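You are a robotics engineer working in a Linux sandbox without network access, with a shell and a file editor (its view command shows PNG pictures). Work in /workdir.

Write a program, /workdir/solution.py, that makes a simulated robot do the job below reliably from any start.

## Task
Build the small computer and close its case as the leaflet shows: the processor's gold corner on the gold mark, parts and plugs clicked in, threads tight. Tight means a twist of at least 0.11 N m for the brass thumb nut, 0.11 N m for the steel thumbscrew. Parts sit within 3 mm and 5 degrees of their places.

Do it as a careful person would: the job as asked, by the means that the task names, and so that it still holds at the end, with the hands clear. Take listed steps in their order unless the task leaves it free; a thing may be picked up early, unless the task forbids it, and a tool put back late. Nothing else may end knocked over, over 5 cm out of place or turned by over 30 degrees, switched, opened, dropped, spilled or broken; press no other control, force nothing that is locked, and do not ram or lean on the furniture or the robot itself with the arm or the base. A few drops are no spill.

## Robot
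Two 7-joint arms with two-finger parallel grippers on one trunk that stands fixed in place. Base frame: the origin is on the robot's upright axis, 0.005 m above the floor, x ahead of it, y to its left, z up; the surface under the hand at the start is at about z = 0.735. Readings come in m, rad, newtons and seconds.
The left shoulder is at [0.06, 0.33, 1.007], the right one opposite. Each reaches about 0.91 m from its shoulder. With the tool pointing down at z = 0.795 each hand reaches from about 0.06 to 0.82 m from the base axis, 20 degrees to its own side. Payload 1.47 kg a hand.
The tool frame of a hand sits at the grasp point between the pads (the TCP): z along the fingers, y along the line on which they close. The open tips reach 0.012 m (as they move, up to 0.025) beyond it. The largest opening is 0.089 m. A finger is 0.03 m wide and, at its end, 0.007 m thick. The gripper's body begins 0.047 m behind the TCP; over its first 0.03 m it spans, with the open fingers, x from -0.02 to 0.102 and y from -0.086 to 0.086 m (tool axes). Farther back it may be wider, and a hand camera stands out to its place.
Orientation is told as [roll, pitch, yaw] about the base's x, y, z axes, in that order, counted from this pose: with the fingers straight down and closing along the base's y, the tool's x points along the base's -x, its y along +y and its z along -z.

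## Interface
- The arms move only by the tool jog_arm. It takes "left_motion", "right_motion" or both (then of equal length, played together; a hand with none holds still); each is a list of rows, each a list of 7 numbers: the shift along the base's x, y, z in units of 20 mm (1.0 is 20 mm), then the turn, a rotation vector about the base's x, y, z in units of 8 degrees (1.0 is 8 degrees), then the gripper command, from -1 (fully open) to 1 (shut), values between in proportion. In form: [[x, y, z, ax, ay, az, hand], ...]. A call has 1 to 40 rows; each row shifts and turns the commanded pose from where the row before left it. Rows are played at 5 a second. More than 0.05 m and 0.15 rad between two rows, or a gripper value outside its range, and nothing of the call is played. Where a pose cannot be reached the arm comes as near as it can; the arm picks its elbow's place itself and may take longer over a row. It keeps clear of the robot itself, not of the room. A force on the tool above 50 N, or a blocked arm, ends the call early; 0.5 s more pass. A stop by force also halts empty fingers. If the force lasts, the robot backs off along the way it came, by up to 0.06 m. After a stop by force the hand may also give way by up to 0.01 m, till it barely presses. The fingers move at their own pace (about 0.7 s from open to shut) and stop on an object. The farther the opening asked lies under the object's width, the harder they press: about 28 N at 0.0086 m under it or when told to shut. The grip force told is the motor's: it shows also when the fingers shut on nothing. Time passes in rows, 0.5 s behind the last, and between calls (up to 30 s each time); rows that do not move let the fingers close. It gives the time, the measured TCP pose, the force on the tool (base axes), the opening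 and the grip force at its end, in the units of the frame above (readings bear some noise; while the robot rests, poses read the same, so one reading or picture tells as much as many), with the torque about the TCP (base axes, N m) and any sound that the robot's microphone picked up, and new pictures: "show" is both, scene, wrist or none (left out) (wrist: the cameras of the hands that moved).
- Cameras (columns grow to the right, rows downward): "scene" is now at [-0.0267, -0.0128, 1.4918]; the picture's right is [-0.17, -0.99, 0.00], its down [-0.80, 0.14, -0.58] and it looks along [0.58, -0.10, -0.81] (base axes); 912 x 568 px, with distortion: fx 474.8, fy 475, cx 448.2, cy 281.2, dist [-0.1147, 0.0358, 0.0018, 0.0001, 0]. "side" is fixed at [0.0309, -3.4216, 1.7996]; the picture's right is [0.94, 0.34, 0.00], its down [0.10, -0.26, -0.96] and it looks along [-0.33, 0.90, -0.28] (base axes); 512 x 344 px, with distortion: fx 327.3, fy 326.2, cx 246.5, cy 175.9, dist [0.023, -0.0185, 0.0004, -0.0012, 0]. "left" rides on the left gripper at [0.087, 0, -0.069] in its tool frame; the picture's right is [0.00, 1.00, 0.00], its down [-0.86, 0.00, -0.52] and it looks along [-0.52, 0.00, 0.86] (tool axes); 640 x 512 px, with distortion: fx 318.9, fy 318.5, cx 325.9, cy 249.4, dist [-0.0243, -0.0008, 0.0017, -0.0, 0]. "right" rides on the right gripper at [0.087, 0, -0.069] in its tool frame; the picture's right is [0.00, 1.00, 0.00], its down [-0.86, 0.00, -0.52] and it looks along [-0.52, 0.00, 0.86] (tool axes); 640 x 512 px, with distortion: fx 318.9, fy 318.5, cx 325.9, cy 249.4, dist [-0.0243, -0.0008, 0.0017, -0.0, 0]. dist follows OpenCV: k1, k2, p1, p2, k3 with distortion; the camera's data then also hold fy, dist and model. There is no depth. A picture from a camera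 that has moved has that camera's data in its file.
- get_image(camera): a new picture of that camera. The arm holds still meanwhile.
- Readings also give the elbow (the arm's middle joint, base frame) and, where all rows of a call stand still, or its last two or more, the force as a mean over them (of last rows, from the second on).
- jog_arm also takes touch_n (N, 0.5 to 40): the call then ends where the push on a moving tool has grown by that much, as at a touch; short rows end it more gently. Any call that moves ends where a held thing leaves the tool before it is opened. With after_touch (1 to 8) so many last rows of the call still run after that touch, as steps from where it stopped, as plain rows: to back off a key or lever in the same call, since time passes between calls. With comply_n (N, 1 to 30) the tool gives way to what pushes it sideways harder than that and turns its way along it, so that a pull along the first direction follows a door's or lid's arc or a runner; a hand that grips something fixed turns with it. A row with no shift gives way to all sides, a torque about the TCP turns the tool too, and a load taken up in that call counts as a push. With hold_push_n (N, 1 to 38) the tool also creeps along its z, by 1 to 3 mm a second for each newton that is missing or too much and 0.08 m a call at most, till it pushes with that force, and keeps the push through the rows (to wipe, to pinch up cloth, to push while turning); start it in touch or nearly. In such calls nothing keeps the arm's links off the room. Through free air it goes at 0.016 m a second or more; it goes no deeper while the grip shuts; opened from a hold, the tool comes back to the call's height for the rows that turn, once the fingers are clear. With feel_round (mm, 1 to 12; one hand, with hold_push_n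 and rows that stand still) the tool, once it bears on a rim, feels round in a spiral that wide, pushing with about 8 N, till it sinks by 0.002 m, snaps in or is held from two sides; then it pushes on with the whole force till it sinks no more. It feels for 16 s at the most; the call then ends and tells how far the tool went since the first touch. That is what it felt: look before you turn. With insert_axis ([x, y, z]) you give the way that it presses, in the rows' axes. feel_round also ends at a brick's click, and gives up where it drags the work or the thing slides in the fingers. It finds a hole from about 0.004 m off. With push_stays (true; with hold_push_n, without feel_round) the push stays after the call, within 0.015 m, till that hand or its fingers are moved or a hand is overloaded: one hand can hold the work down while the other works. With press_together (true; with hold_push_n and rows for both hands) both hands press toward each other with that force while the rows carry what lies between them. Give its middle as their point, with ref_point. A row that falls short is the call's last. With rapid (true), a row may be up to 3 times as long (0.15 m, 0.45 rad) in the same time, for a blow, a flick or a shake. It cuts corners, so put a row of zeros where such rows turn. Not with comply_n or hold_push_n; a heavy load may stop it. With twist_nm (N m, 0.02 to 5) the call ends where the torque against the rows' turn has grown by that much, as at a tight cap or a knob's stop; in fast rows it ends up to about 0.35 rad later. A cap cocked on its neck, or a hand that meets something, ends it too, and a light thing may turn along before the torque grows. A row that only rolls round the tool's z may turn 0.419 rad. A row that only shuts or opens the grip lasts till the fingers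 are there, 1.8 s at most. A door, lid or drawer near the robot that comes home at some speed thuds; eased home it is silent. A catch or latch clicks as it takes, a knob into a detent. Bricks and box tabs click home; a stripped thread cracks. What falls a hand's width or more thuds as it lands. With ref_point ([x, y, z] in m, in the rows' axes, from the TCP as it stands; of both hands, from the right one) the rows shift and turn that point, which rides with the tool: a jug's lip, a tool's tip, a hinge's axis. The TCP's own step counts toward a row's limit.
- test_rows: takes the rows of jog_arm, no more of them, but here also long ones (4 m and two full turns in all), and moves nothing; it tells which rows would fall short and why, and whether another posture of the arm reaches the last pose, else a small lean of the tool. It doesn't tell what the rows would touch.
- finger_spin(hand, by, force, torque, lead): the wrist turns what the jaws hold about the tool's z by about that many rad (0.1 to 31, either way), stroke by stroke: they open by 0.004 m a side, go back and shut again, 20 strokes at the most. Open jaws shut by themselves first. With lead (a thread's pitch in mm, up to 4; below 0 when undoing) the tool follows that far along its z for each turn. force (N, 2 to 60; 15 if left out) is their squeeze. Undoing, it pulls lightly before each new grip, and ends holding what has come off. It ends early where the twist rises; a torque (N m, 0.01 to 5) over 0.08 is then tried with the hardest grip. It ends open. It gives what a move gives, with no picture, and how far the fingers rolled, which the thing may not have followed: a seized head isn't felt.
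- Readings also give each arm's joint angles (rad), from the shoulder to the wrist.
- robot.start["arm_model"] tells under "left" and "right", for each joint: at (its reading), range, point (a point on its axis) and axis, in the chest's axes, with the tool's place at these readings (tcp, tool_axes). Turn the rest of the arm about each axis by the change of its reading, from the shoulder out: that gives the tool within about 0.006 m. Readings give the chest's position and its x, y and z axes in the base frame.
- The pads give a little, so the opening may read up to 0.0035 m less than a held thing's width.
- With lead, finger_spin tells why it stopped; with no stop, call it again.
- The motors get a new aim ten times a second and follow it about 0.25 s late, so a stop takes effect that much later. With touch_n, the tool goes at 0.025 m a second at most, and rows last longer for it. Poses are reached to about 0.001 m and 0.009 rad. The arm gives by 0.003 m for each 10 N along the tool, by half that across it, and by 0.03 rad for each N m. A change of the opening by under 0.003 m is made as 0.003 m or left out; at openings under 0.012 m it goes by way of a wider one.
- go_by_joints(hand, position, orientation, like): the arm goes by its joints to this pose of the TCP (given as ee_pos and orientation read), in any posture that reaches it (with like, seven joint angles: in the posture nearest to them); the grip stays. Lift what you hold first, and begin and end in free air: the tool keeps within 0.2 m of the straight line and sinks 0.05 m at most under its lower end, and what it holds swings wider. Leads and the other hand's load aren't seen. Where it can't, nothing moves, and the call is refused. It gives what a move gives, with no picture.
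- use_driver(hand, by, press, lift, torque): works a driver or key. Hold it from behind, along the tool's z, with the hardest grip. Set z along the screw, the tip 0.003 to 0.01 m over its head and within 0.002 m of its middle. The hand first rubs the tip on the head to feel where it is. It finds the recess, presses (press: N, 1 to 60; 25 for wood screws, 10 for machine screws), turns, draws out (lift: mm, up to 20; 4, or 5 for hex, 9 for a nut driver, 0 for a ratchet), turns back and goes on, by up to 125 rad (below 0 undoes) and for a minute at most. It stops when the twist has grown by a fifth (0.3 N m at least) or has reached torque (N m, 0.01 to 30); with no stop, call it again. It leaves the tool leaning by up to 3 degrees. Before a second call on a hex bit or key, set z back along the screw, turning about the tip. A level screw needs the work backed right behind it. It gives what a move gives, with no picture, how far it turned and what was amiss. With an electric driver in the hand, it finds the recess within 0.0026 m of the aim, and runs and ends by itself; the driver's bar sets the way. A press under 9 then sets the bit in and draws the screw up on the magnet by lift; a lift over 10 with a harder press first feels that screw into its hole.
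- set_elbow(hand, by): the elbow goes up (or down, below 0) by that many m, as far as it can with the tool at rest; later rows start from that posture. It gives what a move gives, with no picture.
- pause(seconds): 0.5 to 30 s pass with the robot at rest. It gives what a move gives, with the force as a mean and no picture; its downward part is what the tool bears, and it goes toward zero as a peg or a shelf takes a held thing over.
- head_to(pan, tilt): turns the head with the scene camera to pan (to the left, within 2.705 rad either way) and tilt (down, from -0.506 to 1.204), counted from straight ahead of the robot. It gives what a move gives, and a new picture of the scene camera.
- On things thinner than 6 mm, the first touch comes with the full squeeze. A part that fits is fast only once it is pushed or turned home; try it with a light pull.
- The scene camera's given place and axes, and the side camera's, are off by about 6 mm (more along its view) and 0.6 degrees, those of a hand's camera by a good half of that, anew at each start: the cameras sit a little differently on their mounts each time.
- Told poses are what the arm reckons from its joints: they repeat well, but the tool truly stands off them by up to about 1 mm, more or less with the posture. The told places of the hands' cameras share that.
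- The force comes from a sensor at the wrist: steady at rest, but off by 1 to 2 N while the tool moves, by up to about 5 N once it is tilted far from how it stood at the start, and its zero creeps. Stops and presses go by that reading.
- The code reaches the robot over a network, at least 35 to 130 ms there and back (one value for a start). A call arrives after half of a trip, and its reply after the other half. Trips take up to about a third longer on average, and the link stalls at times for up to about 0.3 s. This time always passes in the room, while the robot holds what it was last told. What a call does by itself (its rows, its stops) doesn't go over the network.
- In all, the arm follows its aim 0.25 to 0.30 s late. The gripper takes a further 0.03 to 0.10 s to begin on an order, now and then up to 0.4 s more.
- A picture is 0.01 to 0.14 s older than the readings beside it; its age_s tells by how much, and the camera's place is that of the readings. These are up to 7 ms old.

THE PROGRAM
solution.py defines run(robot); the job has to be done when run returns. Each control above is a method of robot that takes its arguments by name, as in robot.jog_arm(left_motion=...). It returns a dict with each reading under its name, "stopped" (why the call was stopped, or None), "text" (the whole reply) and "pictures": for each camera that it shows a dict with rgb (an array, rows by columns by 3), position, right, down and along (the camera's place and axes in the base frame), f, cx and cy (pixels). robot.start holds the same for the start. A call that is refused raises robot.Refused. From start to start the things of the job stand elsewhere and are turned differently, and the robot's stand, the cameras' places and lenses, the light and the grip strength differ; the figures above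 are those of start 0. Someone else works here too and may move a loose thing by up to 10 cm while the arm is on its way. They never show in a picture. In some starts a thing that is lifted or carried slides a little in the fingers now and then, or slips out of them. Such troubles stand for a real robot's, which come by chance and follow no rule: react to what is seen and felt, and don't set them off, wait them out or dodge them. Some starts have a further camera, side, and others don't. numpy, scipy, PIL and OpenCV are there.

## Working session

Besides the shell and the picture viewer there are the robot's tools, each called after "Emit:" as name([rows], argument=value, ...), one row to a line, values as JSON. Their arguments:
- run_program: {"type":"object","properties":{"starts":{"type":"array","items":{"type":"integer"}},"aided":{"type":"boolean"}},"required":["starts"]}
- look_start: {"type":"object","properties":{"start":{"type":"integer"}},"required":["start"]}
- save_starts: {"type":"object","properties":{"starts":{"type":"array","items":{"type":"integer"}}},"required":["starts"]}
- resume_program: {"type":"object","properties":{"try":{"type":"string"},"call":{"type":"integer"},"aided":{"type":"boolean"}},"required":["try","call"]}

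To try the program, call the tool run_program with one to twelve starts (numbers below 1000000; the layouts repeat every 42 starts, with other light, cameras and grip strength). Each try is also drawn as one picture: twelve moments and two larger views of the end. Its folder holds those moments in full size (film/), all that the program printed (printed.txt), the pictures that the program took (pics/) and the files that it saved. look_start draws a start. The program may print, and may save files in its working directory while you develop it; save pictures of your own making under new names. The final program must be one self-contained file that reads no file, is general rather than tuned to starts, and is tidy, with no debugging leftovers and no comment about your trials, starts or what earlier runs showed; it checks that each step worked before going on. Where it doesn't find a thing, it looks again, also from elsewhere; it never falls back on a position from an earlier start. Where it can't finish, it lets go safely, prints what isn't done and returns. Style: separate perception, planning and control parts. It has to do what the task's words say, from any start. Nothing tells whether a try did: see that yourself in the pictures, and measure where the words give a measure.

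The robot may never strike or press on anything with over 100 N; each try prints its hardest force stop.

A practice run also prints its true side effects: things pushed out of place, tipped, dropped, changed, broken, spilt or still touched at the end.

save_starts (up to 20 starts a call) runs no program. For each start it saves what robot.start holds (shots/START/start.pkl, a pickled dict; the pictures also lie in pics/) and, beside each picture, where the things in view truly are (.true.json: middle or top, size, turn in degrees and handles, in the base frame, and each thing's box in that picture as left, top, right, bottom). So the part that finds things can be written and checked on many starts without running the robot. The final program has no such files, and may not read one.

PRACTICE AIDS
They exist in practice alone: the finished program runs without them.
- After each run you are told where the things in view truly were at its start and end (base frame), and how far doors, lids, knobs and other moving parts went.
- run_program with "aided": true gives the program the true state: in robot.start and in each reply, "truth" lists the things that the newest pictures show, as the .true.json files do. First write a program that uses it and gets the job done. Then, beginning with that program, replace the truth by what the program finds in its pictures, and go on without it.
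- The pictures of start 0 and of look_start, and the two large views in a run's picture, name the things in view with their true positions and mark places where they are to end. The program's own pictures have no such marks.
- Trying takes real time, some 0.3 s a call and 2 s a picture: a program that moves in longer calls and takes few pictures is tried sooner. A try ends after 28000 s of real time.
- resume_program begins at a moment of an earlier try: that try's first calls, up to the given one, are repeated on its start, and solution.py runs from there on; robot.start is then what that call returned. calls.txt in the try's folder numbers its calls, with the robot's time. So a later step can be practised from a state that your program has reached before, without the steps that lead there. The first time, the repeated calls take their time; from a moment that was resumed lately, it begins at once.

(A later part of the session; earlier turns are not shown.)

```bash
cd /workdir && cat src/s_skills.py
```

```text
LEEWAY = 1.8 * MM  # how well the height of a held part is known
TIGHT = 0.16       # N m


class Builder:
    """The skills of the two hands. Each one checks its result and raises Failed if that is amiss."""

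    def __init__(self, robot):
        readings = dict(robot.start)
        self.hands = [Hand(robot, side, readings) for side in ("left", "right")]
        self.scene = Scene(parts_in_order())
        self.planner = Planner(self.scene, self.hands)

    def look(self, hand):
        return hand.look(self.planner.partner(hand))

    def look_at_case(self, *hands):
        """A view by each hand, with the arms' errors taken out by the look of the case."""
        views = [self.look(hand) for hand in hands]
        for hand, view, change in zip(hands, views, self.scene.anchor(views)):
            hand.correct(change)
            view.correct(change)
        return views

    def rise(self, hand):
        """Lifts a hand straight up until it is clear of everything."""
        clear = self.planner.reach(hand).above(hand.aim)
        if gap(clear, hand.aim)[0] > 0:
            hand.glide(clear, rest=0)

    def go(self, hand, *poses):
        """Brings a hand to the first pose from above, in a posture that suits the later ones too."""
        self.rise(hand)
        route, partner = self.planner.route(hand, poses), self.planner.partner(hand)
        if route is None and not partner.part and not self.is_parked(partner):
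            self.park(partner)
            route = self.planner.route(hand, poses)
        if route is None:
            self.planner.failures.append((hand, poses[0]))
            raise Failed(f"the {hand.side} arm has no free way")
        hand.swing(*route)
        if gap(hand.aim, poses[0])[0] > 0.003:
            hand.glide(poses[0])

    def carry(self, hand, goal, then):
        """Takes the held part to a goal, from where the tool will go on through other poses."""
        way = self.planner.carrying(hand.part, hand.part.T, goal)
        if not way:
            return self.go(hand, goal @ hand.grip.T, *then)
        self.park(self.planner.partner(hand))
        hand.glide(*(T @ hand.grip.T for T in way), pace=0.08, **({} if hand.part.meeting is None else {"touch_n": 7}))

    def is_parked(self, hand):
        return gap(hand.T, self.planner.parking(hand))[0] < 0.03

    def park(self, hand):
        if not self.is_parked(hand):
            self.rise(hand)
            hand.swing(*self.planner.route(hand, [self.planner.parking(hand)]) or ())

    def view_from(self, hand, target, sights):
        """A view from the first of some sights that the hand gets to, in a list that is empty if it gets to none."""
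        self.rise(hand)
        route = self.planner.route_to_see(hand, target, sights)
        hand.swing(*route)
        return [self.look(hand)] if route else []

    def view_from_above(self, hand, target, distance):
        sights = [(bearing(180, tilt), distance + further, [bearing(side)])
                  for further in (0, 0.06) for tilt in (0, 15, 30) for side in (0, -50, 50)]
        return self.view_from(hand, target, sights)

    def view_bench(self, hand, distance=0.45):
        """Views of the hand's half of the bench."""
        self.park(self.planner.partner(hand))
        self.rise(hand)
        hand.set_opening(0)
        inner, outer = (0.1, 0.4) if hand.side == "left" else (-0.16, -0.42)
        return [view for x, y in ((-0.17, outer), (0.14, outer), (0.19, inner), (-0.17, inner))
                for view in self.view_from_above(hand, apply(self.scene.case.T, (x, y, 0)), distance)]

    def view_case(self, hand):
        """Views of the case from all sides."""
        yaw, side, views = yaw_of(self.scene.case.T) / DEG, 1 if hand.side == "left" else -1, []
        for azimuth, tilt, toward in ((180, 30, 60), (90, 30, 0), (0, 15, 0), (-90, 15, -90), (150, 30, -135)):
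            sights = [(bearing(yaw + side * azimuth, tilt * share), distance, [bearing(yaw + side * toward * share)])
                      for share in (1, 0.6) for distance in (0.27, 0.31, 0.35, 0.39)]
            views += self.view_from(hand, apply(self.scene.case.T, (0, 0.02, 0.02)), sights)
        return views

    def survey(self):
        """Finds the case, calibrates both cameras on it and finds everything else."""
        left, scene = self.hands[0], self.scene
        self.park(self.hands[1])
        left.set_opening(0)
        if not any(scene.find_case(self.view_from_above(left, np.array((x, y, BENCH_HEIGHT)), 0.45))
                   for x, y in ((0.52, 0.05), (0.6, -0.05), (0.42, 0), (0.55, 0.15))):
            raise Failed("the case was not found")
        bench_views, case_views = [], []
        for hand in self.hands:
            bench_views += self.view_bench(hand)
            case_views += self.view_case(hand)
        if not scene.calibrate(case_views + bench_views):
            raise Failed("the cameras could not be calibrated")
        views = bench_views + case_views
        if not scene.find_fixtures(views):
            views += [view for hand in self.hands for view in self.view_bench(hand, 0.55)]
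            if not scene.find_fixtures(views):
                raise Failed("the hood or a holder was not found")
        for part in sorted(scene.parts, key=lambda part: -np.prod(part.bounds.half)):
            if part.T is None:
                scene.find_loose(part, views)

    def view_round(self, point, distance):
        """Views from above on either side of a point, by the nearer hand."""
        hand = self.hands[int(point[1] < 0)]
        self.park(self.planner.partner(hand))
        self.rise(hand)
        hand.set_opening(0)
        return [view for y in (-0.2, 0.2) for view in self.view_from_above(hand, point + distance * np.array((-0.1, y, 0)), distance)]

    def search(self, part):
        """Looks for a part that is not where it was thought to be: round that place, then all over the bench."""
        part.home, part.origin = part.home or part.origin, None
        scene, holder = self.scene, self.scene.holder_of(part)
        if part.T is not None:
            views = self.view_round(np.r_[apply(part.T, part.middle)[:2], scene.level], 0.33 + part.size)
            if part is scene.hood or holder not in (None, scene.case):
                if scene.find_near(holder or part, [(holder or part).T], 90, views) and scene.follow_resting(part, views):
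                    part.astray = False
                    return
            if scene.find_loose(part, views):
                return
        if not scene.find_loose(part, [view for hand in self.hands for view in self.view_bench(hand, 0.38)]):
            raise Failed("it was not found")

    def grasp(self, stance, part):
        """Goes in along the fingers, shuts them and checks that they hold the part."""
        hand, T = stance.hand, stance.tool(part.T)
        hand.glide(stance.tool(part.T, 0.035), rest=0)
        if hand.touch((T - hand.aim)[:3, 3], 6, 0.02) and gap(hand.T, T)[0] > 0.003:
            hand.glide(stance.tool(part.T, APPROACH))
            self.planner.failures.append((hand, T))
            raise Failed("the fingers met something")
        hand.set_opening(0)
        if not max(-0.004, MM - stance.grip.width) < hand.width - stance.grip.width < 0.002:
            hand.set_opening(stance.opening)
            hand.glide(stance.tool(part.T, APPROACH))
            self.planner.failures.append((hand, T))
            raise Failed("the fingers missed it")
        centred = twist_between(T, hand.T) * (1, 0, 1, 0, 1, 0)
        hand.part, hand.grip = part, Grip(twisted(stance.grip.T, centred), stance.grip.width)
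        part.origin, part.home = part.home, None

    def pick(self, part, costs):
        """Picks a part up after a close look; tells the hand that holds it."""
        for _ in range(4):
            if part.T is None or part.astray:
                self.search(part)
            stance, planned = self.planner.picking(part, costs), part.T
            if stance is None:
                part.astray = True
                raise Failed("the fingers have no room to take it")
            hand, T = stance.hand, stance.tool(part.T)
            log("  pick", hand.side, [*part.grips, *part.spare_grips, stance.grip].index(stance.grip), "cost %.2f width %.1f open %.1f" % (stance.cost, stance.grip.width * 1e3, stance.opening * 1e3), pp(T))  #DEV
            self.rise(hand)
            hand.set_opening(stance.opening)
            self.go(hand, backward(T, APPROACH), T, *stance.later)
            part.astray = not self.scene.follow_resting(part, [self.look(hand)])
            if not part.astray and np.all(np.less(gap(planned, part.T), (0.004, 0.15))):
                self.grasp(stance, part)
                hand.glide(shift(z=0.01 if stance.later else 0.03) @ hand.aim, pace=0.05)
                return hand
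        raise Failed("it could not be told where it lies")

    def set_aside(self, hand):
        """Lays the held part down in a free place on the bench."""
        self.rise(hand)
        T = self.planner.free_place(hand)
        if T is None:
            raise Failed("there is no free place for it")
        log("  set aside", pp(T))  #DEV
        self.go(hand, shift(z=0.015) @ T, T)
        hand.touch(-Z * 0.025, 2.5, 0.008)
        hand.let_go(min(hand.grip.width + 0.01, WIDEST))
        hand.glide(backward(hand.aim, APPROACH), pace=0.05)

    def see_held(self, hand, views):
        """Finds how the part sits in the fingers; the cell mirrors its surroundings and cannot be told there."""
        if hand.part.shape is not CELL and not self.scene.follow(hand.part, views, (1, 0.4, 1), (0.5, 2, 0.5), hand.T @ shift(z=0.015)):
            raise Failed("it is not in the fingers")
        hand.grip = Grip(inverse(hand.part.T) @ hand.T, hand.grip.width)

    def hand_over(self, giver, costs):
        """Passes the held part to the other hand, or sets it aside if that cannot take it."""
        part, taker = giver.part, self.planner.partner(giver)
        self.see_held(giver, [self.look(giver)])
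        takings = sorted(self.planner.takings(part, giver, giver.grip, costs), key=lambda taking: taking.cost)[:6]
        meetings = [(*self.planner.meeting(giver, taking), taking) for taking in takings]
        meeting, cost, taking = min(meetings, key=lambda option: option[1] + option[2].cost, default=(None, np.inf, None))
        if not np.isfinite(cost):
            return self.set_aside(giver)
        log("  hand over", (*part.grips, *part.spare_grips).index(taking.grip), "cost %.2f + %.2f" % (taking.cost, cost), pp(meeting @ giver.grip.T), pp(taking.tool(meeting)))  #DEV
        self.carry(giver, meeting, [meeting @ giver.grip.backed(APPROACH)])
        self.rise(taker)
        taker.set_opening(taking.opening)
        later = self.planner.carrying(part, part.T, self.scene.case.T @ part.seat)
        self.go(taker, taking.tool(part.T, 0.035) @ shift(z=-0.075), *map(taking.tool, [part.T, *later]))
        taker.glide(taking.tool(part.T, 0.035))
        if part.shape is not CELL and not self.scene.follow(part, [self.look(taker)], 1.2, 1.5):
            raise Failed("it was not seen between the hands")
        self.grasp(taking, part)
        giver.let_go(min(giver.grip.width + GIVING_SLACK, WIDEST))
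        giver.jog([backward(giver.aim, 2 * APPROACH)])

    def line_up(self, hand, place):
        """Brings the held part close over its place in the case, as both cameras see it."""
        part, watcher = hand.part, self.planner.partner(hand)
        self.rise(watcher)
        watcher.set_opening(0)
        watcher.swing(*self.planner.route_to_watch(hand))
        for _ in range(3):
            self.see_held(hand, self.look_at_case(hand, watcher))
            error = twist_between(self.scene.case.T @ place, part.T)
            log("  over seat", tw(self.scene.case.T @ place, part.T))  #DEV
            if np.hypot(*error[:2]) < 0.003 and np.linalg.norm(error[3:5]) < 3 * DEG:
                break
            hand.glide(shift(z=part.depth + HOVER) @ self.scene.case.T @ place @ hand.grip.T)
        hand.glide(shift(z=part.depth + 0.002) @ self.scene.case.T @ place @ hand.grip.T, pace=0.02, rest=2)

    def lower(self, hand, seat, zero):
        """Lowers the held part until it rests in its seat. Where it sticks it is wiggled ever wider; past the rim it is also pushed."""
        part, home, radii, free = hand.part, seat @ hand.grip.T, [2.6 * MM, 1.8 * MM, 1.2 * MM, 0.6 * MM], True
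        rim, floor = home[2, 3] + part.depth - LEEWAY, home[2, 3] + part.rest + LEEWAY
        while radii:
            if free:
                hand.touch(Z * ((home - hand.T)[2, 3] - 0.003), 3, 0.006 + part.depth / 20)
            log("  down?", tw(seat, part.T))  #DEV
            if part.clicks and floor < hand.T[2, 3] < rim:
                self.press(hand, zero, floor, min(part.most, 22))
            before = hand.T[2, 3]
            if hand.clicked or before < min(rim, floor):
                return
            hand.wiggle(shift(z=before - home[2, 3]) @ home, radii[-1])
            free = hand.T[2, 3] < before - 0.8 * MM
            log("  wiggled", radii[-1] * 1e3, tw(seat, part.T))  #DEV
            if free:
                home[:2, 3] = hand.T[:2, 3]
            else:
                radii.pop()
            hand.jog([shift(z=(hand.T - home)[2, 3]) @ home])
            if hand.T[2, 3] < floor:
                return
        hand.glide(shift(z=part.depth + HOVER) @ home, pace=0.03)
        raise Failed("it did not go into its seat")

    def press(self, hand, zero, floor, most):
        """Presses down, harder step by step, until there is a click or the tool has sunk to a height."""
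        force = 7
        while force <= most and not hand.clicked and hand.T[2, 3] > floor:
            before = hand.T[2, 3]
            hand.bear_down(force, zero)
            log("    pressed", force, hand.force - zero, "sank %.1f" % ((before - hand.T[2, 3]) * 1e3), "over floor %.1f" % ((hand.T[2, 3] - floor) * 1e3), hand.clicked)  #DEV
            force += 5 * (hand.T[2, 3] > before - 1.2 * MM)
        hand.ease()

    def roll_in(self, hand, seat, zero, stroke=20 * DEG):
        """The round cell clicks in only one way up: until it does, it is turned on in its holder, stroke by stroke."""
        middle = seat @ shift(*hand.part.middle)
        upright = min((seat @ grip.T for grip in hand.part.grips[2:]), key=lambda T: gap(T, hand.T)[1])
        back, forth = (middle @ turn(X * side * stroke / 2) @ inverse(middle) @ upright for side in (-1, 1))
        for _ in itertools.takewhile(lambda _: not hand.clicked, np.arange(0, 8, stroke)):
            hand.let_go(0.012)
            hand.glide(back, rest=0)
            hand.set_opening(0)
            hand.glide(shift(z=0.005) @ back, shift(z=0.005) @ forth)
            self.press(hand, zero, forth[2, 3] + MM, 18)

    def withdraw(self, hand, part):
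        """Lifts the opened fingers off a part. A plug's lead may hang on them, so they first slide out from under it."""
        if part.meeting is None:
            return hand.glide(shift(z=0.04) @ hand.aim, pace=0.05)
        low = hand.aim
        for x, y in ((-20, 0), (-35, 0), (-35, -6), (10, 0), (-45, 0)):
            hand.jog([shift(*self.scene.case.T[:3, :3] @ (x, y, 3) * MM) @ low], touch_n=7)
            if not hand.touch(Z * 0.06, 4, 0.025):
                return
            hand.jog([shift(z=low[2, 3] - hand.aim[2, 3]) @ hand.aim], touch_n=7)
        raise Stuck("the lead is caught on the fingers")

    def press_home(self, part):
        """Clicks in a part that rests in its seat, with the finger tips on its top; tells whether it clicked."""
        stance = self.planner.pressing(part)
        if stance is None:
            return False
        hand, T = stance.hand, stance.tool(self.scene.case.T @ part.seat)
        self.rise(hand)
        hand.set_opening(stance.grip.width)
        self.go(hand, shift(z=0.012) @ T, T)
        zero, hand.clicked = hand.force, False
        hand.touch(-Z * 0.015, 3, 0.01)
        log("  top at", tw(T, hand.T))  #DEV
        if (hand.T - T)[2, 3] < part.rest + 2 * LEEWAY:
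            self.press(hand, zero, hand.T[2, 3] - 0.007, part.most)
        hand.glide(shift(z=0.03) @ hand.aim, pace=0.05)
        return hand.clicked

    def screw_down(self, hand, seat):
        """Starts the thread, takes a new grip on its axis and turns; tells whether it ended tight and down in its seat."""
        part, start = hand.part, hand.part.T
        self.park(self.planner.partner(hand))
        hand.jog([hand.loaded(start @ turn(-Z * angle) @ hand.grip.T, 3 * Z) for angle in np.linspace(0, FIRST_TURN, 15)])
        hand.ease()
        log("  started", tw(seat, part.T))  #DEV
        axis = facing(seat[:3, 2], -hand.T[:3, 0], apply(seat, twist_between(seat, part.T)[2] * Z))
        centred = min((axis @ grip.T for grip in part.grips[:2]), key=lambda T: gap(T, hand.T)[1])
        log("  centre by", tw(hand.T, centred))  #DEV
        hand.let_go(hand.grip.width + 0.008)
        hand.glide(centred, pace=0.02)
        stopped = next(filter(None, (hand.spin(31, lead=part.pitch, torque=TIGHT)["stopped"] for _ in range(5))), "")
        top = apply(seat, part.shape.corners())[:, 2].max() + tip_reach(0)
        hand.glide(shift(z=top + 0.009 - hand.aim[2, 3]) @ hand.aim, pace=0.05)
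        hand.set_opening(0)
        hand.touch(-Z * 0.014, 2.5, 0.008)
        excess = hand.T[2, 3] - top
        log("  top at %.1f" % (excess * 1e3))  #DEV
        return "torque asked" in stopped and abs(excess) < 0.0025

    def put_in(self, stance):
        """Sets the held part into its seat, fastens it there and checks that."""
        hand, part, scene = stance.hand, stance.hand.part, self.scene
        place = part.seat @ stance.twin
        log("  seat", "cost %.2f open %.1f" % (stance.cost, stance.opening * 1e3), pp(scene.case.T @ place @ hand.grip.T))  #DEV
        self.carry(hand, shift(z=part.depth + HOVER) @ scene.case.T @ place, [stance.tool(scene.case.T @ part.seat), *stance.later])
        self.line_up(hand, place)
        seat, zero, hand.clicked = scene.case.T @ place, hand.force, False
        self.lower(hand, seat, zero)
        if part.pitch:
            part.seated = self.screw_down(hand, seat)
        else:
            if part.clicks:
                self.press(hand, zero, hand.T[2, 3] - 0.006, part.most)
            if part.shape is CELL:
                self.roll_in(hand, seat, zero)
            log("  FELT", part.name, pp(inverse(scene.case.T @ part.seat) @ part.T @ inverse(stance.twin)))  #DEV
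            hand.let_go(stance.opening)
        self.withdraw(hand, part)
        views = self.look_at_case(*(each for each in self.hands if not self.is_parked(each)))
        part.T = scene.case.T @ place
        seen = scene.follow(part, views, 1, 1)
        log("  RESULT", part.name, pp(inverse(scene.case.T @ part.seat) @ part.T @ inverse(stance.twin)))  #DEV
        self.park(self.planner.partner(hand))
        if part.clicks:
            part.seated = hand.clicked or self.press_home(part)
        elif not part.pitch:
            part.seated = seen and np.all(np.less(gap(scene.case.T @ place, part.T), (0.0022, 3 * DEG)))
        if not part.seated:
            raise Failed("it is not fast in its seat")
        part.home, part.T = ("case", place), scene.case.T @ place

    def install(self, part):
        """Takes a part, from where it lies or from the hand that has it, to its seat."""
        costs = self.planner.costs_to_seat(part)
        for _ in range(5):
            hand = next((hand for hand in self.hands if hand.part), None) or self.pick(part, costs)
            stance = self.planner.seating(part, hand, hand.grip)
            if stance:
                return self.put_in(stance)
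            self.hand_over(hand, costs)
        raise Failed("no grip was found that can seat it")
```

```bash
cd /workdir && cat src/r_hand.py src/m_paths.py src/t_job.py src/f_scene.py
```

```text
# ======================================================================================
# Control: the hands, and the skills built from their moves
# ======================================================================================

TOOL_DOWN = pose(np.diag([-1.0, 1.0, -1.0]))


class Failed(Exception):
    """A step did not work out."""


class Stuck(Exception):
    """A hand cannot get free, so the arms must not move any more."""


class Hand:
    """One arm with its gripper and camera. Both hands share the robot's latest readings."""

    def __init__(self, robot, side, readings):
        self.robot, self.side, self.readings = robot, side, readings
        chest = pose(Rotation.from_matrix(np.array(readings["chest axes"]).T).as_matrix(), readings["chest position"])
        self.kinematics = Kinematics(robot.start["arm_model"][side], chest)
        self.mount, self.error = np.eye(4), np.eye(4)
        self.aim, self.opening = self.T, self.width
        self.part = self.grip = None
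        self.clicked = False

    def _reading(self, name):
        return np.array(self.readings[f"{self.side}_{name}"], float)

    @property
    def T(self):
        told = pose(Rotation.from_euler("xyz", self._reading("orientation")).as_matrix(), self._reading("ee_pos"))
        return self.error @ told @ TOOL_DOWN

    @property
    def joints(self):
        return self._reading("joint angles")

    @property
    def force(self):
        return self._reading("force")

    @property
    def width(self):
        return float(np.clip(self._reading("width"), 0, WIDEST))

    @property
    def load(self):
        """The box round the held part, in the tool's frame."""
        return self.part.bounds.at(inverse(self.grip.T)) if self.part else None

    @property
    def placed(self):
        return gripper_shape(self.width + bool(self.part) * MM).at(self.T)

    def correct(self, change):
        """Takes in by how much the tool truly stands off its reading; that holds until the arm swings elsewhere."""
        self.error, self.aim = rigid(change @ self.error), rigid(change @ self.aim)
        if self.part:
            self.part.T = self.T @ inverse(self.grip.T)

    def _call(self, control, aim=None, **arguments):
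        """Runs a control. The robot goes on from `aim`, or from where the tool is if the call ended early."""
        try:
            reply = getattr(self.robot, control)(**arguments)
        except self.robot.Refused as refusal:
            log("REFUSED", self.side, control, self.joints, {k: np.array(v) for k, v in arguments.items()}, self.readings["left_joint angles"], self.readings["right_joint angles"])  #DEV
            raise Failed(f"the robot refused a move: {refusal}") from refusal
        self.readings.update(reply)
        reply["short"] = bool(reply["stopped"]) or any("out of reach" in name for name in reply)
        self.aim = self.T if aim is None or reply["short"] else aim
        if self.part:
            self.part.T = self.T @ inverse(self.grip.T)
        heard = str(reply.get("heard"))
        self.clicked = heard.rfind("snap") > heard.rfind("pop") or self.clicked and "pop" not in heard
        log_call(self, control, aim, arguments, reply)  #DEV
        if self.part and self.width < max(0.5 * MM, self.grip.width - 6 * MM):
            self.part.astray, self.part = True, None
            raise Failed("it slipped out of the fingers")
        return reply

    def jog(self, targets, pace=0.2, rest=1, **options):
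        """Moves straight through the poses at a pace in m/s, then rests for some rows."""
        grip, rows, before = float(np.clip(1 - self.opening / (WIDEST / 2), -1, 1)), [], self.aim
        for T in targets:
            step = step_between(before, T)
            count = int(np.ceil(max(np.linalg.norm(step[:3]) / (0.2 * pace), np.linalg.norm(step[3:]) / 0.12, 1e-6)))
            rows += [[*(step / count / np.repeat((0.02, 8 * DEG), 3)).tolist(), grip]] * count
            before = T
        rows += [[0.0] * 6 + [grip]] * rest
        for first in range(0, len(rows), 40):
            reply = self._call("jog_arm", before, **{f"{self.side}_motion": rows[first:first + 40]}, **options)
            if reply["short"]:
                break
        return reply

    def glide(self, *targets, **options):
        """Moves straight through free air."""
        if self.jog(targets, **options)["short"]:
            raise Failed(f"the {self.side} hand was stopped on its way")

    def swing(self, *route):
        """Goes through postures by the joints; where the robot finds no way for that, the tool is led along the same path."""
        for joints in route:
            self.correct(inverse(self.error))
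            path = self.kinematics.forward(np.linspace(self.joints, joints, 13))[0]
            orientation = Rotation.from_matrix((path[-1] @ TOOL_DOWN)[:3, :3]).as_euler("xyz")
            try:
                reply = self._call("go_by_joints", path[-1], hand=self.side, position=path[-1, :3, 3].tolist(),
                                   orientation=orientation.tolist(), like=joints.tolist())
            except Failed:
                reply = self.jog(path[1:], pace=0.1)
            if reply["short"]:
                raise Failed(f"the {self.side} arm was stopped on its way")

    def touch(self, step, force, pace):
        """Goes on by a step, up to a touch; tells whether there was one."""
        return self.jog([shift(*step) @ self.aim], pace, touch_n=force)["short"]

    def loaded(self, T, force):
        """The aim at which the springy arm stands at a pose with that much more force on the tool."""
        return stepped(T, -self.kinematics.give(self.joints) @ force)

    def wiggle(self, T, radius):
        """Circles round a pose, out to a radius and back, while pressing down lightly."""
        ways = [min(1, 3 * share, 3 - 3 * share) * bearing(1080 * share) for share in np.linspace(0, 1, 25)]
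        self.jog([self.loaded(shift(*radius * way) @ T, 3.5 * Z - 1.5 * way) for way in ways], rest=2)

    def bear_down(self, force, zero):
        """Presses straight down with about that force."""
        self.jog([self.loaded(self.aim, force * Z + zero - self.force)], pace=0.02, rest=2)

    def ease(self):
        """Takes all force off without moving."""
        self.jog([self.T], pace=0.04, rest=2)

    def spin(self, angle, **options):
        reply = self._call("finger_spin", hand=self.side, by=angle, **options)
        self.opening = self.width
        return reply

    def set_opening(self, opening):
        if abs(opening - self.opening) > MM:
            self.opening = opening
            self.jog([])

    def let_go(self, opening):
        self.part = None
        self.set_opening(opening)

    def look(self, partner):
        picture = self.robot.get_image(camera=self.side)["pictures"][self.side]
        view = View(picture, self.mount, Shape.join([self.placed, partner.placed]))
        view.told = self.error @ view.told
        save_view(view, self)  #DEV
        return view
HAND_BALLS = np.array([(0, side * y, z, r) for side in (-1, 1)
                       for y, z, r in ((0.015, 0.005, 0.025), (0.04, -0.005, 0.025), (0.06, -0.055, 0.03))]
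                      + [(0, 0, -0.09, 0.055), (0.094, 0, -0.082, 0.025)])
FOLLOW_LIMIT = 1.0


class Reach:
    """Postures and joint paths of one arm that keep off the obstacles and off the other arm's balls."""

    def __init__(self, kinematics, obstacles, other_balls=None, load=None):
        self.kinematics, self.obstacles, self.other_balls = kinematics, obstacles, other_balls
        self.hand_balls = HAND_BALLS if load is None else np.vstack([HAND_BALLS, np.c_[load.corners(), np.full(8, 0.005)]])

    def balls(self, joints):
        """Places (postures by balls) and radii of the balls of the arm, then of the hand and its load."""
        tools, places = self.kinematics.forward(joints)
        return (np.concatenate([places, apply(tools, self.hand_balls[:, :3])], 1),
                np.r_[self.kinematics.ball_radii, self.hand_balls[:, 3]])

    def room(self, joints, with_hand=True):
        """The clearance of each ball in each posture; without the hand, that counts against the other arm only."""
        places, radii = self.balls(joints)
        count = len(radii) if with_hand else len(self.kinematics.ball_radii)
        room = np.ones(places.shape[:2])
        room[:, :count] = self.obstacles.distance(places[:, :count])
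        if self.other_balls is not None:
            others, other_radii = self.other_balls
            apart = cdist(places.reshape(-1, 3), others.reshape(-1, 3)) - np.tile(other_radii, len(others))
            room = np.minimum(room, apart.min(1).reshape(room.shape))
        return room - radii

    def hand_room(self, T):
        """The clearance of the hand and its load at a tool pose, or at each of an array of them."""
        return (self.obstacles.distance(apply(T, self.hand_balls[:, :3])) - self.hand_balls[:, 3]).min(-1)

    def above(self, T):
        """The tool pose, raised until the hand and its load are clear of the obstacles."""
        poses = np.array([shift(z=height) @ T for height in np.arange(0, 0.25, 0.01)])
        room = self.hand_room(poses)
        return poses[np.argmax(room > min(0.02, room.max() - 0.003))]

    def strain(self, joints):
        """How awkward each posture is."""
        swivel = self.kinematics.swivel(self.kinematics.forward(joints)[1])
        return (0.5 * swivel ** 2 + 0.06 * joints[:, 2] ** 2 + 0.04 * joints[:, 4] ** 2
                + 32 * np.maximum(0, 0.25 - self.kinematics.margin(joints)) ** 2
                + 3 * np.maximum(0, 0.8 - joints[:, 3]) + 2 * np.maximum(0, 0.35 - np.abs(joints[:, 5])))

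    def posture(self, poses, near=None, pull=0.05):
        """The best posture at the first pose from which the tool can go straight through the others, and its cost."""
        costs, later = 0, None
        for T in reversed(poses):
            joints = self.kinematics.postures(T)
            if not len(joints):
                return None, np.inf
            own = self.strain(joints)
            keep = np.argsort(own)[:70]
            joints, room = joints[keep], self.room(joints[keep], with_hand=False).min(1)
            own = np.where(room > 0.005, own[keep] / len(poses) + 1500 * np.maximum(0, 0.045 - room) ** 2, np.inf)
            if later is not None:
                change = np.abs(joints[:, None] - later).max(2)
                own += (costs + np.where(change < FOLLOW_LIMIT, change ** 2, np.inf)).min(1)
            costs, later = own, joints
        if near is not None:
            costs = costs + pull * np.abs(later - near).max(1)
        return later[costs.argmin()], costs.min()

    def passable(self, start, end):
        """Whether the straight way between two postures is free."""
        room = self.room(np.linspace(start, end, 4 + int(np.abs(end - start).max() / 0.08)))
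        return np.all(room > np.minimum(0.025, room[[0, -1]].min(0) - 0.004))

    def legs(self, start, end):
        """The straight way between two postures, cut into legs that are as direct as the robot demands."""
        tips, middle = self.kinematics.forward(np.linspace(start, end, 15))[0][:, :3, 3], (start + end) / 2
        if (tips[:, 2].min() > tips[[0, -1], 2].min() - 0.04
                and np.linalg.norm(tips - np.linspace(tips[0], tips[-1], 15), axis=1).max() < 0.17):
            return [end]
        return self.legs(start, middle) + self.legs(middle, end)

    def stopovers(self, start, end):
        """Postures near the way between two others, with the tool raised or drawn in."""
        for arm_share, roll_share in ((0, 0), (1, 1), (0.5, 0.5), (0, 1), (1, 0), (0.5, 0), (0.5, 1)):
            joints = start + (end - start) * np.r_[[arm_share] * 6, roll_share]
            T = self.kinematics.forward(joints)[0][0]
            inward = unit((0.4, self.kinematics.shoulder[1] * 0.7, T[2, 3]) - T[:3, 3])
            for offset in (0 * Z, 0.07 * Z, 0.16 * Z, -0.1 * T[:3, 2], 0.04 * Z + 0.14 * inward, 0.22 * Z + 0.12 * inward):
                options = self.kinematics.postures(shift(*offset) @ T)
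                if len(options):
                    options = options[np.argsort(np.sum((options - joints) ** 2, 1))[:30]]
                    yield options[np.minimum(self.room(options).min(1), 0.04).argmax()]

    def route(self, start, end):
        """Postures to pass through on the way from one to another, or None."""
        if self.passable(start, end):
            return self.legs(start, end)
        nodes = np.array([start, end, *(joints for joints in self.stopovers(start, end) if self.room(joints).min() > 0.015)])
        times = 0.9 + cdist(nodes, nodes)
        for _ in range(250):
            length, before = dijkstra(times, indices=0, return_predecessors=True)
            if not np.isfinite(length[1]):
                break
            path = [1]
            while path[0]:
                path.insert(0, before[path[0]])
            blocked = next((leg for leg in zip(path, path[1:]) if not self.passable(*nodes[list(leg)])), None)
            if blocked is None:
                return [joints for leg in zip(path, path[1:]) for joints in self.legs(*nodes[list(leg)])]
            times[blocked] = np.inf
        return None


def tool_to_see(target, direction, distance, toward):
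    """The tool pose that puts the camera at a distance from the target, on the `toward` side of the fingers."""
    sight = facing(-direction, toward, target + direction * distance)
    return sight @ turn(Z * np.pi / 2) @ turn(X * -8 * DEG) @ inverse(CAMERA_ON_TOOL)
ATTEMPTS = 6


def persist(skill, *arguments):
    """Tries a skill until it works; tells the last reason if it never does."""
    for _ in range(ATTEMPTS):
        try:
            skill(*arguments)
            return None
        except Failed as failure:
            reason = str(failure)
            log("FAILED", reason)  #DEV
    return reason
BENCH_HEIGHT = 0.738
BENCH_BY_CASE = shift_mm(-242, 645)
LEAST_MERIT, SURE_MERIT = 0.25, 0.45


class Scene:
    """Where the things are, as far as the pictures have shown."""

    def __init__(self, parts):
        self.case, self.bench, self.leaflet, self.tray = (Thing(*named) for named in (
            ("case", CASE), ("bench", BENCH), ("leaflet", LEAFLET), ("tray", TRAY)))
        self.card_rack, self.disk_rack = Thing("card holder", CARD_RACK), Thing("disk holder", DISK_RACK)
        self.parts, self.hood = parts, next(part for part in parts if part.shape is HOOD)
        self.things = [self.case, self.bench, self.leaflet, self.tray, self.card_rack, self.disk_rack, *parts]

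    @property
    def level(self):
        return self.case.T[2, 3]

    def scenery(self, *without):
        return Shape.join([FLOOR] + [thing.placed for thing in self.things if thing.T is not None and thing not in without])

    def held_by(self, thing):
        return [part for part in self.parts if part.home and part.home[0] == thing.name]

    def holder_of(self, part):
        return next((thing for thing in self.things if part in self.held_by(thing)), None)

    def laden(self, thing):
        """The shape of a thing with the parts that it holds, and the scenery round them."""
        held = self.held_by(thing)
        return Shape.join([thing.shape, *(part.shape.at(part.home[1]) for part in held)]), self.scenery(thing, *held)

    def move(self, thing, T):
        """Gives a thing a new pose, or none; the parts that it holds go with it."""
        thing.T = T
        for part in self.held_by(thing):
            part.T = None if T is None else T @ part.home[1]

    def obstacles(self, *without):
        """Coarse boxes for the arms to keep off; until the case is found, room for any layout."""
        if self.case.T is None:
            walls = [WALLS[:1].at(flat_pose(x, 0.5, 0.7, yaw * DEG)) for x, yaw in ((0.1, 16), (0.65, -16))]
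            return Shape.join([TRUNK, *walls, Shape.of(box((150, 2000), 3000, (0, 900), GREY), box((720, 2000), 3000, (0, 1010), GREY))])
        boxes = [TRUNK, WALLS.at(self.bench.T), CASE_BULK.at(self.case.T)]
        if self.hood.T is None or self.disk_rack.T is None:
            boxes.append(BENCH.at(self.bench.T @ shift(z=0.16)))
        return Shape.join(boxes + [thing.placed[thing.shape.hard] if thing.shape.hard.sum() < 5 else thing.bounds.at(thing.T)
                                   for thing in self.things[1:] if thing.T is not None and thing not in without
                                   and (thing.T[2, 3] < self.level + 0.06 or thing is self.hood)])

    def finger_obstacles(self, part):
        """All that the fingers must keep off when they handle a part; they may graze the bench."""
        return Shape.join([self.scenery(part, self.bench), Shape.join([BENCH, WALLS]).at(self.bench.T @ shift_mm(z=-1))])

    def find_case(self, views):
        """Finds the case roughly; the bench and the leaflet get a first place beside it."""
        ground = Shape.of(box(9000, 9000, (700, 725), BENCH_BLUE))
        T = sweep(CASE, shift(0.57, 0, BENCH_HEIGHT), 0.22, 30, views, ground)[1]
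        fit = fit_shape(CASE, T, freedom(T, (7, 7, 9), (0.3, 0.3, 2)), clearest_views(views, CASE.at(T), ground, 1), ground, 5, 2)
        log("find_case", round(fit.support, 2), fit.count, pp(fit.T))  #DEV
        if fit.support > 0.4 and fit.count > 500:
            self.case.T = flat_pose(*fit.T[:3, 3], yaw_of(fit.T))
            self.bench.T, self.leaflet.T = self.case.T @ BENCH_BY_CASE, self.case.T @ shift(0.18, 0.33)
        return self.case.T is not None

    def calibrate(self, views):
        """Fits the case in each view, then solves for its pose and for the errors of the cameras' mounts."""
        mounts = list({id(view.mount): view.mount for view in views}.values())
        ground = FLOOR.at(shift(z=self.level))
        ground.colour = BENCH.colour
        for shifts, turns, tries in (((7, 7, 8), (0.3, 0.3, 2), 2), (1.5, 0.2, 1)):
            fits = [fit_shape(CASE, self.case.T, freedom(self.case.T, shifts, turns), [view], ground, 5, tries) for view in views]
            usable = [(view, fit) for view, fit in zip(views, fits) if fit.count > 300 and fit.support > 0.4]
            arm_error = np.diag(np.repeat((0.35 * MM, 0.04 * DEG), 3) ** 2)
            weights = [np.linalg.cholesky(np.linalg.inv(9 * fit.covariance + arm_error)).T for _, fit in usable]

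            def residuals(unknown):
                case, errors = twisted(self.case.T, unknown[:6]), unknown[6:].reshape(-1, 6)
                mount_of = {id(mount): twisted(np.eye(4), error) for mount, error in zip(mounts, errors)}
                apart = [weight @ twist_between(case, view.told @ mount_of[id(view.mount)] @ inverse(view.T) @ fit.T)
                         for (view, fit), weight in zip(usable, weights)]
                return np.concatenate([*apart, case[2, :2] / (0.03 * DEG), (errors / np.repeat((8 * MM, 0.5 * DEG), 3)).ravel()])

            solution = least_squares(residuals, np.zeros(6 + 6 * len(mounts)), loss="soft_l1", x_scale=MM)
            log("calibrate", len(usable), np.array([f.support for f in fits]), [f.count for f in fits], "rms", np.sqrt(np.mean(solution.fun ** 2)).round(2), solution.x * 1e3)  #DEV
            self.case.T = twisted(self.case.T, solution.x[:6])
            for mount, error in zip(mounts, solution.x[6:].reshape(-1, 6)):
                mount[:] = twisted(np.eye(4), error)
        return all(sum(view.mount is mount for view, _ in usable) >= 4 for mount in mounts)

    def fit(self, thing, guess, free, views, tries=1):
        shape, scenery = self.laden(thing)
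        views = clearest_views(views, shape.at(guess), scenery)
        fit = fit_shape(shape, guess, free, views, scenery, min(1.6 + 35 * thing.size, 6), tries)
        fit.colour = colour_agreement(shape.at(fit.T), views, scenery)
        return fit

    def anchor(self, views):
        """For each view, the correction that puts the case in its place: the arm's error. Follows the case if it has slid."""
        def fit_each():
            shape = Shape.join([CASE, HOOD.at(self.hood.home[1])]) if self.hood.seated else CASE
            scenery = self.scenery(self.case, self.hood.seated and self.hood)
            fits = [fit_shape(shape, self.case.T, freedom(self.case.T, 1.3, 0.18), [view], scenery, 5) for view in views]
            log("    anchor", *("%.2f %d %s" % (fit.support, fit.count, tw(self.case.T, fit.T)) for fit in fits))  #DEV
            return fits, max(fits, key=lambda fit: fit.count)

        fits, widest = fit_each()
        if widest.count > 150 and widest.support < 0.4:
            found = self.search(self.case, [self.case.T], 0.11, 30, views)
            if found.support > widest.support + 0.08:
                self.move(self.case, flat_pose(*found.T[:2, 3], self.level, yaw_of(found.T)))
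                fits, widest = fit_each()
        good = [fit.count > 80 and fit.support > 0.3 for fit in fits]
        drift = sum(twist_between(self.case.T, fit.T) * usable for fit, usable in zip(fits, good)) / 4
        self.move(self.case, twisted(self.case.T, drift * (1, 1, 0, 0, 0, 1)))
        return [self.case.T @ inverse(fit.T) if usable else np.eye(4) for fit, usable in zip(fits, good)]

    def follow(self, thing, views, shifts, turns, frame=None, further=4):
        """Fits a thing near where it is thought to be, or further off if it is not there; tells whether it was seen."""
        frame = shift(*apply(thing.T, thing.middle)) if frame is None else frame
        free = freedom(thing.T, shifts, turns, frame)
        near, far = self.fit(thing, thing.T, free, views), self.fit(thing, thing.T, (free.T * further).T, views, 3)
        fit = max(near, far, key=lambda fit: fit.support * np.sqrt(max(near.count, far.count))
                  - 0.17 * np.linalg.norm(twist_between(thing.T, fit.T) @ np.linalg.pinv(free)))
        log("    follow", thing.name, "near %.2f far %.2f c %.2f n %d" % (near.support, far.support, fit.colour, fit.count), "moved", tw(frame, fit.T @ inverse(thing.T) @ frame))  #DEV
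        note_fit(self, thing, fit, views)  #DEV
        seen = (fit.support - 0.18) * np.sqrt(fit.count) > 1.2 and (fit.colour > 0.1 or fit.support > 0.45)
        if seen:
            self.move(thing, fit.T)
        return seen

    def follow_resting(self, part, views):
        """Fits a part that rests on something, after the holder that it stands in; tells whether it was seen."""
        holder = self.holder_of(part)
        return ((holder in (None, self.case) or self.follow(holder, views, (1, 1, 0), (0, 0, 0.4)))
                and self.follow(part, views, (1.5, 1.5, 0.3), (0.1, 0.1, 0.05 / part.size), further=(4, 4, 1, 1, 1, 4)))

    def settle(self, part, views):
        """Lets a loose part tilt or rise off the bench, if that fits the views clearly better."""
        frame = shift(*apply(part.T, part.middle))
        level, free = (self.fit(part, part.T, freedom(part.T, *play, frame), views, 3)
                       for play in (((2, 2, 0.1), (0, 0, 3)), (2, (4, 4, 3))))
        log("    settle", part.name, "%.2f %.2f" % (level.support, free.support), tw(part.T, level.T), tw(part.T, free.T))  #DEV
        part.T = free.T if free.support > level.support + 0.08 else level.T
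        if part.shape is FAN:
            scenery = self.scenery(part)
            log("    fan", np.array([sum(fan_likeness(part.T @ way, view, scenery) for view in views) for way in FAN_TURNS]))  #DEV
            part.T = max((part.T @ way for way in FAN_TURNS), key=lambda T: sum(fan_likeness(T, view, scenery) for view in views))

    def search(self, thing, guesses, reach, leeway, views):
        """The best fit of a thing that rests near one of the guesses."""
        shape, scenery = self.laden(thing)
        found = sorted((sweep(shape, T, reach, leeway, views, scenery) for T in guesses), key=lambda hit: -hit[0])
        log("  swept", [((apply(T, thing.middle)[:2] * 1e3).astype(int).tolist(), round(s, 2)) for s, T in found[:4]])  #DEV
        fits, play = [Fit(None)], 1.2 + 8 * thing.size
        for score, T in found[:3]:
            if score > 0.6 * found[0][0]:
                free = freedom(T, (play, play, 0.1), (0, 0, 1.5 + 0.1 / thing.size), shift(*apply(T, thing.middle)))
                fits += [self.fit(thing, T @ way, free, views) for way in turns(1 + (thing is self.hood))]
        fits.sort(key=lambda fit: -fit.merit)
        log("search", thing.name, *("(%.2f s%.2f c%.2f n%d %s)" % (f.merit, f.support, f.colour, f.count, (apply(f.T, thing.middle)[:2] * 1e3).round()) for f in fits[:3] if f.T is not None))  #DEV
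        return fits[0]

    def find_near(self, thing, guesses, leeway, views):
        """Finds a large thing within some 14 cm of a guess, by a finer search if need be; tells whether it was found."""
        fit = self.search(thing, guesses, 0.14, leeway, views)
        if fit.support < 0.35:
            tiles = [shift(x, y) @ T for T in guesses for x, y in itertools.product((-0.085, 0, 0.085), repeat=2)]
            fit = max(fit, self.search(thing, tiles, 0.045, leeway, views), key=lambda fit: fit.support)
        if fit.support > 0.22:
            self.move(thing, fit.T)
        return fit.support > 0.22

    def find_fixtures(self, views):
        """Finds the bench, the leaflet, the hood and the holders, with the parts that stand in them."""
        self.move(self.case, self.case.T)
        self.bench.T, self.leaflet.T = self.case.T @ BENCH_BY_CASE, None
        self.bench.T = fit_shape(BENCH, self.bench.T, freedom(self.bench.T, (8, 8, 0), (0, 0, 0.3), self.case.T), views,
                                 Shape.join([self.scenery(self.bench), TRUNK]), 12).T
        return all([self.find_near(thing, [self.case.T @ shift(x, y) for x in xs], leeway, views) for thing, xs, y, leeway in (
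            (self.hood, (-0.08, 0.04, 0.16), -0.43, 90), (self.leaflet, (0.22,), 0.33, 15), (self.tray, (-0.17,), 0.11, 15),
            (self.disk_rack, (-0.1,), 0.42, 60), (self.card_rack, (0.08,), 0.37, 45))])

    def find_loose(self, part, views):
        """Finds a part that lies on the bench, on any of its faces; tells whether it was found."""
        rests = [shift(*-apply(rest, part.middle)[:2]) @ rest for rest in part.rests()]
        lying, hiding = part.shape.at(rests[0]), Shape.join([TRUNK, self.scenery(part, self.bench)[1:]])
        grid = apply(self.bench.T, np.dstack(np.broadcast_arrays(*np.ogrid[0:0.6:0.003, -1.24:-0.01:0.003], lying.centre[:, 2].max())))
        spots, best = colour_spots(part.shape, np.median(part.bounds.half), grid, views, hiding, 5), Fit(None)
        for count, rest in enumerate(rests):
            if count < 2 or best.merit < SURE_MERIT:
                fit = self.search(part, [shift(x, y, self.level) @ rest for x, y, _ in spots], 0.8 * min(part.size, 0.025), 180, views)
                best = fit if fit.merit > best.merit else best
        if best.merit > LEAST_MERIT:
            part.T, part.home, part.astray = best.T, None, False
            self.settle(part, views)
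        return best.merit > LEAST_MERIT
```

```bash
cd /workdir && cat dev/exp.py dev/fake.py dev/dry.sh dev/t_dry.py dev/devlog.py build.sh dev/rep.py; ls known runs | head -80
```

```text
ONLY=['cell','memory','fan','plug','rear disk']; ATTEMPTS=2; SKIP=True
def run(robot):
    B=Builder(robot); known='/workdir/known/%s.pkl'%os.getcwd().split('start')[-1]
    if SKIP and os.path.exists(known):
        M,F=pickle.load(open(known,'rb'))
        for h in B.hands: h.mount[:]=M[h.side]
        for t,T in zip(B.scene.things,F): t.T=T
    else:
        B.survey(); pickle.dump(({h.side:h.mount for h in B.hands},[t.T for t in B.scene.things]),open(known,'wb'))
        pickle.dump(({h.side:h.mount for h in B.hands},B.scene.case.T),open('cal.pkl','wb')); pickle.dump([t.T for t in B.scene.things],open('found.pkl','wb'))
    pickle.dump({k:v for k,v in robot.start.items() if k!='pictures'},open(known.replace('.pkl','_start.pkl'),'wb'))
    log('survey cpu',time.process_time())
    for part in B.scene.parts:
        if ONLY and not any(o in part.name for o in ONLY): continue
        TAG[0]=part.name.replace(' ','-'); log('PART',part.name,'cpu %.0f'%time.process_time())
        try: e=persist(B.install,part)
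        except Exception as x: e=repr(x)[:80]; log('FAILED',traceback.format_exc())
        if e:
            print('FAILED',part.name,e)
            for h in B.hands:
                if h.part:
                    B.look(h)
                    if part.meeting is not None or persist(B.set_aside,h): h.let_go(h.width+0.01); h.jog([shift(z=0.05)@h.aim]); part.T=None
class Fake:
    """kinematic stand-in"""
    class Refused(Exception): pass
    def __init__(s,i):
        s.start=pickle.load(open(f'/workdir/shots/{i}/start.pkl' if i<12 else f'/workdir/known/{i}_start.pkl','rb')); s.d=dict(s.start,stopped=None); s.d.pop('arm_model'); s.H={k:Hand(s,k,s.d) for k in('left','right')}
    def go_by_joints(s,hand,position,orientation,like): s.d.update({hand+'_ee_pos':position,hand+'_orientation':orientation,hand+'_joint angles':like}); s.d['time']+=2.5; s.d['stopped']=None; return dict(s.d)
    def jog_arm(s,**k):
        for side,h in s.H.items():
            T=h.T
            for r in k.get(side+'_motion',[]):
                T=pose((turn(np.array(r[3:6])*8*DEG)@T)[:3,:3],T[:3,3]+np.array(r[:3])*.02); s.d[side+'_width']=max((1-r[6])*WIDEST/2,s.w.get(side,0)); s.d['time']+=.2
            if side+'_motion' in k:
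                Q=h.kinematics.postures(T); q=Q[np.abs(Q-h.joints).max(1).argmin()]
                s.go_by_joints(side,T[:3,3],Rotation.from_matrix((T@TOOL_DOWN)[:3,:3]).as_euler('xyz'),q); s.d['time']-=2
        s.last=str(k.keys()); return dict(s.d)
    last=''; w={}
    def finger_spin(s,**k): return dict(s.d,stopped='torque asked')
    def get_image(s,camera): return s.d
def dry(i,run,only=()):
    global save_view
    save_view=lambda *a:None
    R=Fake(i); B=Builder(R); S=B.scene; F=pickle.load(open(f'/workdir/known/{i}.pkl','rb'))[1]
    def fc(v): S.case.T=F[0]; S.bench.T=F[1]; S.leaflet.T=F[0]@shift(.18,.33); return True
    def ff(v):
        log('views',len(v))
        for t,T in zip(S.things,F): t.T=T
        return True
    S.find_case=fc; S.calibrate=lambda v:True; S.find_fixtures=ff; S.find_loose=lambda *a:None; S.follow=lambda *a,**k:True; S.anchor=lambda v:[np.eye(4)]*len(v)
    g=B.grasp
    def grasp(st,p,*a): R.w[st.hand.side]=st.grip.width; return g(st,p,*a)
    B.grasp=grasp; S.settle=lambda *a:None; sd=B.screw_down; B.screw_down=lambda *a:sd(*a) or True; ph=B.press_home; B.press_home=lambda p:ph(p) or B.planner.pressing(p) is not None
    B.survey()
    for p in S.parts:
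        t=time.time(); log('PART',p.name)
        try:
            if not only or any(o in p.name for o in only): B.install(p)
        except Exception as e: log('FAILED',p.name,e if isinstance(e,Failed) else traceback.format_exc())
        for h in B.hands: h.part=None
        p.T=S.case.T@p.seat; p.seated=True; p.home=('case',p.seat); log('  cpu %.1f'%(time.time()-t))
    log('calls',NCALL[0],'time',R.d['time']); return B
def state(i,upto=None):
    """builder with the scene of start i, parts before `upto` seated, hands parked"""
    global save_view
    save_view=lambda *a:None
    R=Fake(i); B=Builder(R); S=B.scene
    for t,T in zip(S.things,pickle.load(open(f'/workdir/known/{i}.pkl','rb'))[1]): t.T=T
    for h in B.hands: h.swing(B.planner.parked[h])
    for p in S.parts:
        if upto is None or upto in p.name: return B,S,B.planner,p
        p.T=S.case.T@p.seat; p.seated=True; p.home=('case',p.seat)
#!/bin/bash
cd /workdir; export OMP_NUM_THREADS=1 OPENBLAS_NUM_THREADS=1
python3 dev/t_dry.py "$@" 2>&1 | tee /tmp/dry_$1.out | grep -vE "^      #|over seat|down\?|clicked|pressed|started|centre by|RESULT|FELT|top at|cpu" | sed 's/\[[^]]*\]//g' | tr -d '\n' | sed 's/PART/\n/g; s/== /\n==/g; s/  */ /g' | grep -E "==|pick|FAILED" | cut -c1-${W:-190}
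exec(open('/workdir/dev/lab.py').read()); exec(open('/workdir/dev/fake.py').read())
RUNS={int(r.split('start')[1].split('/')[0]):r.split('/')[1] for r in sorted(glob.glob('runs/*/found.pkl'))}
for i in [int(a) for a in sys.argv[1:] if a.isdigit()]: print('== start',i); dry(i,None,[a for a in sys.argv[1:] if not a.isdigit()])
import pickle, time, traceback, os
cv2.setNumThreads(1)
LOG=open('log.txt','w')
np.set_printoptions(precision=2,suppress=True,linewidth=200,legacy='1.25')
def log(*a): print(*a,file=LOG,flush=True)
NCALL=[0]; TAG=['survey']
PLAIN=('time','stopped','text','pictures','short','truth','chest position','chest axes','head pan, tilt')
def pp(T): return np.r_[T[:3,3]*1e3,Rotation.from_matrix(T[:3,:3]).as_euler('xyz',degrees=True)].round(1)
def tw(A,B): return (twist_between(A,B)*np.repeat((1e3,1/DEG),3)).round(2)
def log_call(hand,control,aim,arguments,reply):
    NCALL[0]+=1
    extra={k:v for k,v in reply.items() if k not in PLAIN and not k.startswith(('left_','right_','stopped','stops so')) and 'joints allow' not in k}
    opts={k:v for k,v in arguments.items() if k not in('hand','position','orientation','like','insert_axis') and 'motion' not in k}
    log('      #%d t=%.1f'%(NCALL[0],reply['time']),hand.side[0].upper(),control[:3],opts or '','p',(hand.T[:3,3]*1e3).round(1),'err',None if aim is None else ((hand.T-aim)[:3,3]*1e3).round(1),'F',hand.force.round(1),'w %.1f'%(hand.width*1e3),(reply['stopped'] or '').replace('the force on the tool changed by as much as was asked','TOUCH').split('; the commanded')[0],extra or '')
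def save_view(v,hand):
    NCALL[0]+=1; v.n=NCALL[0]
    pickle.dump(dict(rgb=v.rgb,told=v.told,K=v.K,dist=v.dist,tool=hand.T,width=hand.width,side=hand.side,q=hand.joints,tag=TAG[0],blinds=[getattr(v.blinds,n) for n in Shape.FIELDS]),open('v_%03d_%s_%s.pkl'%(NCALL[0],hand.side,TAG[0]),'wb'))
def note_fit(scene,part,fit,views):
    if views: pickle.dump(dict(part=part.name,guess=part.T,T=fit.T,views=[(v.n,v.T) for v in views],things=[t.T for t in scene.things]),open('f_%03d_%s%s.pkl'%(NCALL[0],TAG[0],'' if isinstance(part,Part) else '_holder'),'wb'))
#!/bin/bash
# usage: build.sh [dev-main.py] ; FINAL=1 strips #DEV lines
cd /workdir
python3 - "$@" <<'P'
import sys,glob,os
parts=[open(f).read().rstrip('\n') for f in sorted(glob.glob('src/*.py'))]
if os.environ.get('FINAL'):
    text='\n'.join(l for l in '\n\n\n'.join(parts).split('\n') if not l.endswith('#DEV'))+'\n'
else:
    text='\n\n\n'.join(parts+[open(f).read() for f in ['dev/devlog.py']+sys.argv[1:]])
open('solution.py','w').write(text); compile(text,'solution.py','exec')
P
def rep(f,a,b):
    f='/workdir/'+f; s=open(f).read(); assert s.count(a)==1,(f,a,s.count(a)); open(f,'w').write(s.replace(a,b))
def between(f,a,b,new):
    f='/workdir/'+f; s=open(f).read(); assert s.count(a)==1,(f,a,s.count(a)); i=s.index(a); j=s.index(b,i+1) if b else len(s); open(f,'w').write(s[:i]+new+s[j:])
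known:
0.pkl
0_start.pkl
1.pkl
10.pkl
11.pkl
1_start.pkl
2.pkl
3.pkl
4.pkl
5.pkl
5_start.pkl
6.pkl
6_start.pkl
7.pkl
8.pkl
8_start.pkl
9.pkl

runs:
002_start8
003_start0
004_start0
004_start1
004_start2
005_start0
006_start0
006_start2
006_start5
006_start9
007_start9
008_start1
008_start10
008_start11
008_start3
008_start4
008_start6
008_start7
008_start8
009_start0
010_start0
011_start0
011_start1
012_start0
012_start1
012_start2
012_start3
013_start0
014_start0
014_start1
014_start6
014_start7
015_start0
015_start1
015_start5
015_start6
015_start8
```

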